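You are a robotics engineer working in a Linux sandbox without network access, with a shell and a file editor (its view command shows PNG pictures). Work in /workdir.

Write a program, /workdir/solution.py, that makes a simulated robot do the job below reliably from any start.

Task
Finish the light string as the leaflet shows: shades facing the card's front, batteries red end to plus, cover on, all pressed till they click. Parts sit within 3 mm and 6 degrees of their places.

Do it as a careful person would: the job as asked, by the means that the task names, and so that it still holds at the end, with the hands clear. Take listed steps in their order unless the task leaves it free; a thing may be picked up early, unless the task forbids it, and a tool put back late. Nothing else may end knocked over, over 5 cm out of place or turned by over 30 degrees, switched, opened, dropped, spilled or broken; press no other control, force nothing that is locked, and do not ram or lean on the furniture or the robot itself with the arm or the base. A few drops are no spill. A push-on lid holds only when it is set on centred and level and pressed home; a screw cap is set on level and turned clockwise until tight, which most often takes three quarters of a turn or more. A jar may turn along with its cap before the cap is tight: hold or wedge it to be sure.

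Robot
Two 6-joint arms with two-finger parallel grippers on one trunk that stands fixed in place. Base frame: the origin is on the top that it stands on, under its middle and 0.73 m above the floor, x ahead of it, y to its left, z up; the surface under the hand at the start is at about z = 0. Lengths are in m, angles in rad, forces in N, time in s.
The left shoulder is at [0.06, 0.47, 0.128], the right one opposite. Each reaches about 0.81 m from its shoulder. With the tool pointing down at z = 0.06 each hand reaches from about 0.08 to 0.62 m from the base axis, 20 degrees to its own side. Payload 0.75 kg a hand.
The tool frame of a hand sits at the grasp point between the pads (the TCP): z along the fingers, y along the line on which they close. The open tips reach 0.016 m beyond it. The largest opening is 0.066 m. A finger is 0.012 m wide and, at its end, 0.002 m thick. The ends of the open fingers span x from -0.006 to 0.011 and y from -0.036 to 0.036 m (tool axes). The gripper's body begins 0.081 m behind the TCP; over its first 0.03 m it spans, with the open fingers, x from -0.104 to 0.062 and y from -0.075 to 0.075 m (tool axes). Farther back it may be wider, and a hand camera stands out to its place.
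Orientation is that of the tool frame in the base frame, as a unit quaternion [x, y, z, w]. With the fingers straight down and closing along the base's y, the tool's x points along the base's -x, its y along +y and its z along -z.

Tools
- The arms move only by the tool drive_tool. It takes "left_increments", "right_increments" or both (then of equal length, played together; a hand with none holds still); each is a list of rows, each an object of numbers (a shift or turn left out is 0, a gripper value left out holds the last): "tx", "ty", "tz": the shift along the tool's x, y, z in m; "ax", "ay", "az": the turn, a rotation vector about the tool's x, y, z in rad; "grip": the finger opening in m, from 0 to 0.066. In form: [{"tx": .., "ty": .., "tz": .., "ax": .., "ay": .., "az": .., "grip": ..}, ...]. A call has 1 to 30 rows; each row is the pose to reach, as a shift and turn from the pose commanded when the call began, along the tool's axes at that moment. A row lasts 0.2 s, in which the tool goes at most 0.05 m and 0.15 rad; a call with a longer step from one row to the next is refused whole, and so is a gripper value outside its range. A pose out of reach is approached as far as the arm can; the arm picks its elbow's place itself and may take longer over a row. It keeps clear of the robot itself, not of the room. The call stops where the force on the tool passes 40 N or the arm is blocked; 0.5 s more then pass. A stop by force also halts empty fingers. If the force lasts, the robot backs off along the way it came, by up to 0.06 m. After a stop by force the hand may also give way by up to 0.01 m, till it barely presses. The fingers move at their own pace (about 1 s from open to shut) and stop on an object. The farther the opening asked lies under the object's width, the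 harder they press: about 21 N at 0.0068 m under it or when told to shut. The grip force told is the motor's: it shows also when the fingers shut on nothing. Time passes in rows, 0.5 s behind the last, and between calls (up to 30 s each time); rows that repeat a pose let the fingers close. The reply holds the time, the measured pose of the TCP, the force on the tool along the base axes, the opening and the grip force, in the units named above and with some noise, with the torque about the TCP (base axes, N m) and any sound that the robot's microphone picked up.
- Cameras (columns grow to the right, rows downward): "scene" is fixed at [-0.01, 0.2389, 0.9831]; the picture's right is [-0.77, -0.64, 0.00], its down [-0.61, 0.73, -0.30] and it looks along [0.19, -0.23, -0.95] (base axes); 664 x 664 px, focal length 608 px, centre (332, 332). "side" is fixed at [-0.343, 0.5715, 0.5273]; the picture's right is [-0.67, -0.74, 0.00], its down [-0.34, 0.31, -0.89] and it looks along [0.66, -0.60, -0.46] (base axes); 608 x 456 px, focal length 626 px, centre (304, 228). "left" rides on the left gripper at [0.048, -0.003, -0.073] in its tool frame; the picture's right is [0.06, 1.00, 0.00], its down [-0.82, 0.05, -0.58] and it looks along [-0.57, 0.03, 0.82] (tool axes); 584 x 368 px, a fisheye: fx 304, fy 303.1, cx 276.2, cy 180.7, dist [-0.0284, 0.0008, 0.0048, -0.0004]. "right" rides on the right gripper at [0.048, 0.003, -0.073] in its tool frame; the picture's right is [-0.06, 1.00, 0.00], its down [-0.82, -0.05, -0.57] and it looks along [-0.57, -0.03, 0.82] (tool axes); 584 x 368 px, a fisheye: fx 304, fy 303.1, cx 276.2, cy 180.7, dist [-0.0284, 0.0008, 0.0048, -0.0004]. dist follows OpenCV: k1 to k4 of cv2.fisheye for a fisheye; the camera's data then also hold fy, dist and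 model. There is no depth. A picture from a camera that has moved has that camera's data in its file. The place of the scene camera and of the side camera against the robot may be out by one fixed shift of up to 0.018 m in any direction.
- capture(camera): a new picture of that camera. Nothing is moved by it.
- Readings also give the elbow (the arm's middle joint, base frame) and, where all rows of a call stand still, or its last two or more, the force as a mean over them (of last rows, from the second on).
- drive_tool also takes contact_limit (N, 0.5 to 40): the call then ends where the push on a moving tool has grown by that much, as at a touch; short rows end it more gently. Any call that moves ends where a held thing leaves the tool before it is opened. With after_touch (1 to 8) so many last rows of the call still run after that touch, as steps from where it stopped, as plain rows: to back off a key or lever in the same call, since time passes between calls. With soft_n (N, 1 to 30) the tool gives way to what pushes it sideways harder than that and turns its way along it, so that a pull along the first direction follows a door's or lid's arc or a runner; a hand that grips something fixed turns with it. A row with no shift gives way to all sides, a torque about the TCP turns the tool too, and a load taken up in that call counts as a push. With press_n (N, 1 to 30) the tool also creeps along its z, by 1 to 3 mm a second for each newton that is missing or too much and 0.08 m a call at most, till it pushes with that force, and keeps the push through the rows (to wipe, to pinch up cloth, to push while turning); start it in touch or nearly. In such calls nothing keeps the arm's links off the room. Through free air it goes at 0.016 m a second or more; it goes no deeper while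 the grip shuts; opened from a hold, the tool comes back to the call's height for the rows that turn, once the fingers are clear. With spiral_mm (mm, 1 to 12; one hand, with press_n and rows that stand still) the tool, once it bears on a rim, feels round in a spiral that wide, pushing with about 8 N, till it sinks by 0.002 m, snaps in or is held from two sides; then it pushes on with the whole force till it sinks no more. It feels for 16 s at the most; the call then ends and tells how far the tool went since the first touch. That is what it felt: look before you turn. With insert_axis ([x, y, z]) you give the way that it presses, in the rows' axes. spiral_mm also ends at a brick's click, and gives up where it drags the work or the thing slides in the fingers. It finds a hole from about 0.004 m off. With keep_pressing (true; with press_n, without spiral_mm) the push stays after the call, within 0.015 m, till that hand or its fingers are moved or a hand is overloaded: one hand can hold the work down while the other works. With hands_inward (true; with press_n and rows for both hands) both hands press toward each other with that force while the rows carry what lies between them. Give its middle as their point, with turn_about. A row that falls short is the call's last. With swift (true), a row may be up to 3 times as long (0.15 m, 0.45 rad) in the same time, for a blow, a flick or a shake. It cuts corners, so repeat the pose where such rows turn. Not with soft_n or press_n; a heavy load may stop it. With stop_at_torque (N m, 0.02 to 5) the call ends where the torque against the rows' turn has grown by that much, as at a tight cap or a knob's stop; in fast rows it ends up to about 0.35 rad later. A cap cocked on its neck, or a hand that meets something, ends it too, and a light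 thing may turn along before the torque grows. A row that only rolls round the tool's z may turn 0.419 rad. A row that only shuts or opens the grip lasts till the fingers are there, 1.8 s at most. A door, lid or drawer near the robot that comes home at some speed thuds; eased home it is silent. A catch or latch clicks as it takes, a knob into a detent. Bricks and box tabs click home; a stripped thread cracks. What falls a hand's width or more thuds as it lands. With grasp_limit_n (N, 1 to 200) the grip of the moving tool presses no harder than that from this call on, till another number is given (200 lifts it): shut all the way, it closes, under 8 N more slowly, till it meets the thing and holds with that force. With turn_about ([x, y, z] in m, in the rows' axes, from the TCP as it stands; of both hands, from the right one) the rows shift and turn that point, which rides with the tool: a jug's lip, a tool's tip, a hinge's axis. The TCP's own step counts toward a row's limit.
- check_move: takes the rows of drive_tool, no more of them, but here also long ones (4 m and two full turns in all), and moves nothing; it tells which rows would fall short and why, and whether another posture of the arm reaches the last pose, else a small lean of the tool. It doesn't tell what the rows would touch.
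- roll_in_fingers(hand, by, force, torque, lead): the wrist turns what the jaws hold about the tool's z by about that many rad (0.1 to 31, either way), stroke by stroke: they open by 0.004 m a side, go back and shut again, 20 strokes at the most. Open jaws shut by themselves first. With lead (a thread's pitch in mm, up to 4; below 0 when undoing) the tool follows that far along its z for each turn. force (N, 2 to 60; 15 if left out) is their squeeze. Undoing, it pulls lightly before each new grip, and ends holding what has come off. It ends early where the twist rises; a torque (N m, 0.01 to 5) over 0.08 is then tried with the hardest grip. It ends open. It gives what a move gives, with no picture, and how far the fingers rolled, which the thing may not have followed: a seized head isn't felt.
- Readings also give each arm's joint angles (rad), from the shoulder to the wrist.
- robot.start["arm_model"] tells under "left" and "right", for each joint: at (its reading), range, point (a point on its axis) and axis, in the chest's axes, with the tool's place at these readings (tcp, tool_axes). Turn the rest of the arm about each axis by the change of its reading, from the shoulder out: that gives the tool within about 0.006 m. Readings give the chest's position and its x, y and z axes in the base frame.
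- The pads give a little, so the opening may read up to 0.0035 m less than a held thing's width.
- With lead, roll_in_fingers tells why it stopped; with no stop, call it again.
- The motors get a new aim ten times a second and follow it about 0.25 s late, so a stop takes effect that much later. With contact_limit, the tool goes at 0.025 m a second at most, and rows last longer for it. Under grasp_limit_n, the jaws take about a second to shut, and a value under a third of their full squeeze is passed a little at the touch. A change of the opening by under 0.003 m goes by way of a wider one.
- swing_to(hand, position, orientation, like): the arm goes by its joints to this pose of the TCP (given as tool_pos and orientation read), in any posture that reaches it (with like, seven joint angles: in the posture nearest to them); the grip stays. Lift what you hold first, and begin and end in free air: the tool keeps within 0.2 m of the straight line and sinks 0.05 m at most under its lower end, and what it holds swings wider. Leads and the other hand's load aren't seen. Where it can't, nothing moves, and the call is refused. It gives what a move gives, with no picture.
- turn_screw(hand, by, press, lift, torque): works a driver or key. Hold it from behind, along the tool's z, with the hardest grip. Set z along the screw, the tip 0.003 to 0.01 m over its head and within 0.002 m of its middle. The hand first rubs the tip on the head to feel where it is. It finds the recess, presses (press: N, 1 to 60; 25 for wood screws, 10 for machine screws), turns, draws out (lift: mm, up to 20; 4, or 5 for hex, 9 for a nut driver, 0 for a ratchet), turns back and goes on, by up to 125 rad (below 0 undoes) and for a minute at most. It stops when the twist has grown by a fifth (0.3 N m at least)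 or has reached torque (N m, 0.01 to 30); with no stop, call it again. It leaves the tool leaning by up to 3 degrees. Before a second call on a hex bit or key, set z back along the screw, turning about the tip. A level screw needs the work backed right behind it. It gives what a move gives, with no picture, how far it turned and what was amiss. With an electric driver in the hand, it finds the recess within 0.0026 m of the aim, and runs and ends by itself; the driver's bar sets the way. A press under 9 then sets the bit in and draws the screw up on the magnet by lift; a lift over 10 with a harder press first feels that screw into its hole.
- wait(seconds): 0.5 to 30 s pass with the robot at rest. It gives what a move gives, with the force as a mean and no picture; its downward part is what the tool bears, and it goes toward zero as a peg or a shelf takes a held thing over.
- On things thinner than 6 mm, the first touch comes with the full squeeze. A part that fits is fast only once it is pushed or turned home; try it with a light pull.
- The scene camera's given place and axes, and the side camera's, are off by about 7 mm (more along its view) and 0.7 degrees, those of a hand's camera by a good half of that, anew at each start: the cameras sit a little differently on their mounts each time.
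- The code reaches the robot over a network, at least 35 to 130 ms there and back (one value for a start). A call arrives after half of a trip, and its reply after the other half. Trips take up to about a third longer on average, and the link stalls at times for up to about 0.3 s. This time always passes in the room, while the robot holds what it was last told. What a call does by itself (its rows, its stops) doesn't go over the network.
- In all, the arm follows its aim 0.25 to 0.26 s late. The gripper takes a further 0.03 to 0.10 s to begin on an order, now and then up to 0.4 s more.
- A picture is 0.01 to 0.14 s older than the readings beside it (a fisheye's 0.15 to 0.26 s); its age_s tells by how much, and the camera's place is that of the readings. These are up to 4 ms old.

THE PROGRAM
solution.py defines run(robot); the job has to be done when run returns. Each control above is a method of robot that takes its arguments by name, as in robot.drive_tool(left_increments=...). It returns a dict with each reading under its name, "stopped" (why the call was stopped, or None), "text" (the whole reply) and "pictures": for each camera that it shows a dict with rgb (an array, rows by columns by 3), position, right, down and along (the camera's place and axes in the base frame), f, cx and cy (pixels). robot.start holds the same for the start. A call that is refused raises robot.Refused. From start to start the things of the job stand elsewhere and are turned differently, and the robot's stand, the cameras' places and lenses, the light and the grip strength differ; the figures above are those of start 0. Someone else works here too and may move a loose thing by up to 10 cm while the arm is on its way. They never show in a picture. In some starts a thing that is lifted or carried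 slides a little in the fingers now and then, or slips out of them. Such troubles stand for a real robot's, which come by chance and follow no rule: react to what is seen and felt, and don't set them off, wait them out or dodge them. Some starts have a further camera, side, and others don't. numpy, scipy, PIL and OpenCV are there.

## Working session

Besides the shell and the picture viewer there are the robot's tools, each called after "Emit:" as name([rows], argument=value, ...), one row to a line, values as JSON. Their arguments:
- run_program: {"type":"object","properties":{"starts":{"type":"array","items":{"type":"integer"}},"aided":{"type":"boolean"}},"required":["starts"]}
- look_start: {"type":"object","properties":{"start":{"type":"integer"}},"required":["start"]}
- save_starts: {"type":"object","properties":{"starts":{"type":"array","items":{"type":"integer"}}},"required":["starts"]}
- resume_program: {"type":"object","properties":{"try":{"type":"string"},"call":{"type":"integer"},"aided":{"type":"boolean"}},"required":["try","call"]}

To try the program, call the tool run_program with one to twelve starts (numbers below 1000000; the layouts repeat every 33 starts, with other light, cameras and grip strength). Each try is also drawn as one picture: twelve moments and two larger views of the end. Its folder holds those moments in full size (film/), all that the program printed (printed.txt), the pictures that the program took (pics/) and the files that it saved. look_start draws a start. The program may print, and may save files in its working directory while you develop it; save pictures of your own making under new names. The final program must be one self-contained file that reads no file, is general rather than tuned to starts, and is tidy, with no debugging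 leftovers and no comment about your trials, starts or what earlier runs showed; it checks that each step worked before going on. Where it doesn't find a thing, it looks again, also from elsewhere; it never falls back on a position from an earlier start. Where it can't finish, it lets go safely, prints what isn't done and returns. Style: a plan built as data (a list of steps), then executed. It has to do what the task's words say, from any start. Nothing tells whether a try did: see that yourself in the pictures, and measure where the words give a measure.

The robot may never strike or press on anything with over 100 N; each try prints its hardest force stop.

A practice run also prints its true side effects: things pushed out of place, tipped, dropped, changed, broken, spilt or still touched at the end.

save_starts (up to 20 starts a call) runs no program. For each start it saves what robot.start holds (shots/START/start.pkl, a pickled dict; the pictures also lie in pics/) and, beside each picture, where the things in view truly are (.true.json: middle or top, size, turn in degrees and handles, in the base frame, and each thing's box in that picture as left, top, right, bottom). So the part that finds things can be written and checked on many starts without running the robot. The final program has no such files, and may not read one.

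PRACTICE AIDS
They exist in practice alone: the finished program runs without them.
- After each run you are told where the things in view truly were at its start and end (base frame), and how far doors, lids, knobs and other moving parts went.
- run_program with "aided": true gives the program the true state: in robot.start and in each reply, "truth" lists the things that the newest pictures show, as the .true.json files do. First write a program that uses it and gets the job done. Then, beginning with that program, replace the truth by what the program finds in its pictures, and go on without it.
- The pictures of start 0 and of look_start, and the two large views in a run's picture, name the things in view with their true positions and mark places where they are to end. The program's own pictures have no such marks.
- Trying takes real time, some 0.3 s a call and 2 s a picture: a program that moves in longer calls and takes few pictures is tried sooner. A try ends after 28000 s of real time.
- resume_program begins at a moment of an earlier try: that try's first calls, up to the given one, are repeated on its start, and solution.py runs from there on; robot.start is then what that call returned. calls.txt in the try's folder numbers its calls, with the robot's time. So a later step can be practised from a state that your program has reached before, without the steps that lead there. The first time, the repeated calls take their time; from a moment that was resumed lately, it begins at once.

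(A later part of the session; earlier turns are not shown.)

```bash
cd /workdir; cmp solution.py runs/037_start4032/solution.py && cmp solution.py keep/final_035.py && echo "final file unchanged"; ls -d runs/03[567]_* | wc -l; grep -v '^done:' runs/03[567]_*/printed.txt | cut -c1-200; grep -c '^done:' runs/03[567]_*/printed.txt | cut -d: -f2 | sort | uniq -c
```

```text
final file unchanged
33
runs/035_start4003/printed.txt:fit the front battery: the right hand was stopped: stopped in row 2 (right hand): the held thing left the tool; the commanded pose is now the measured one
     33 11
```

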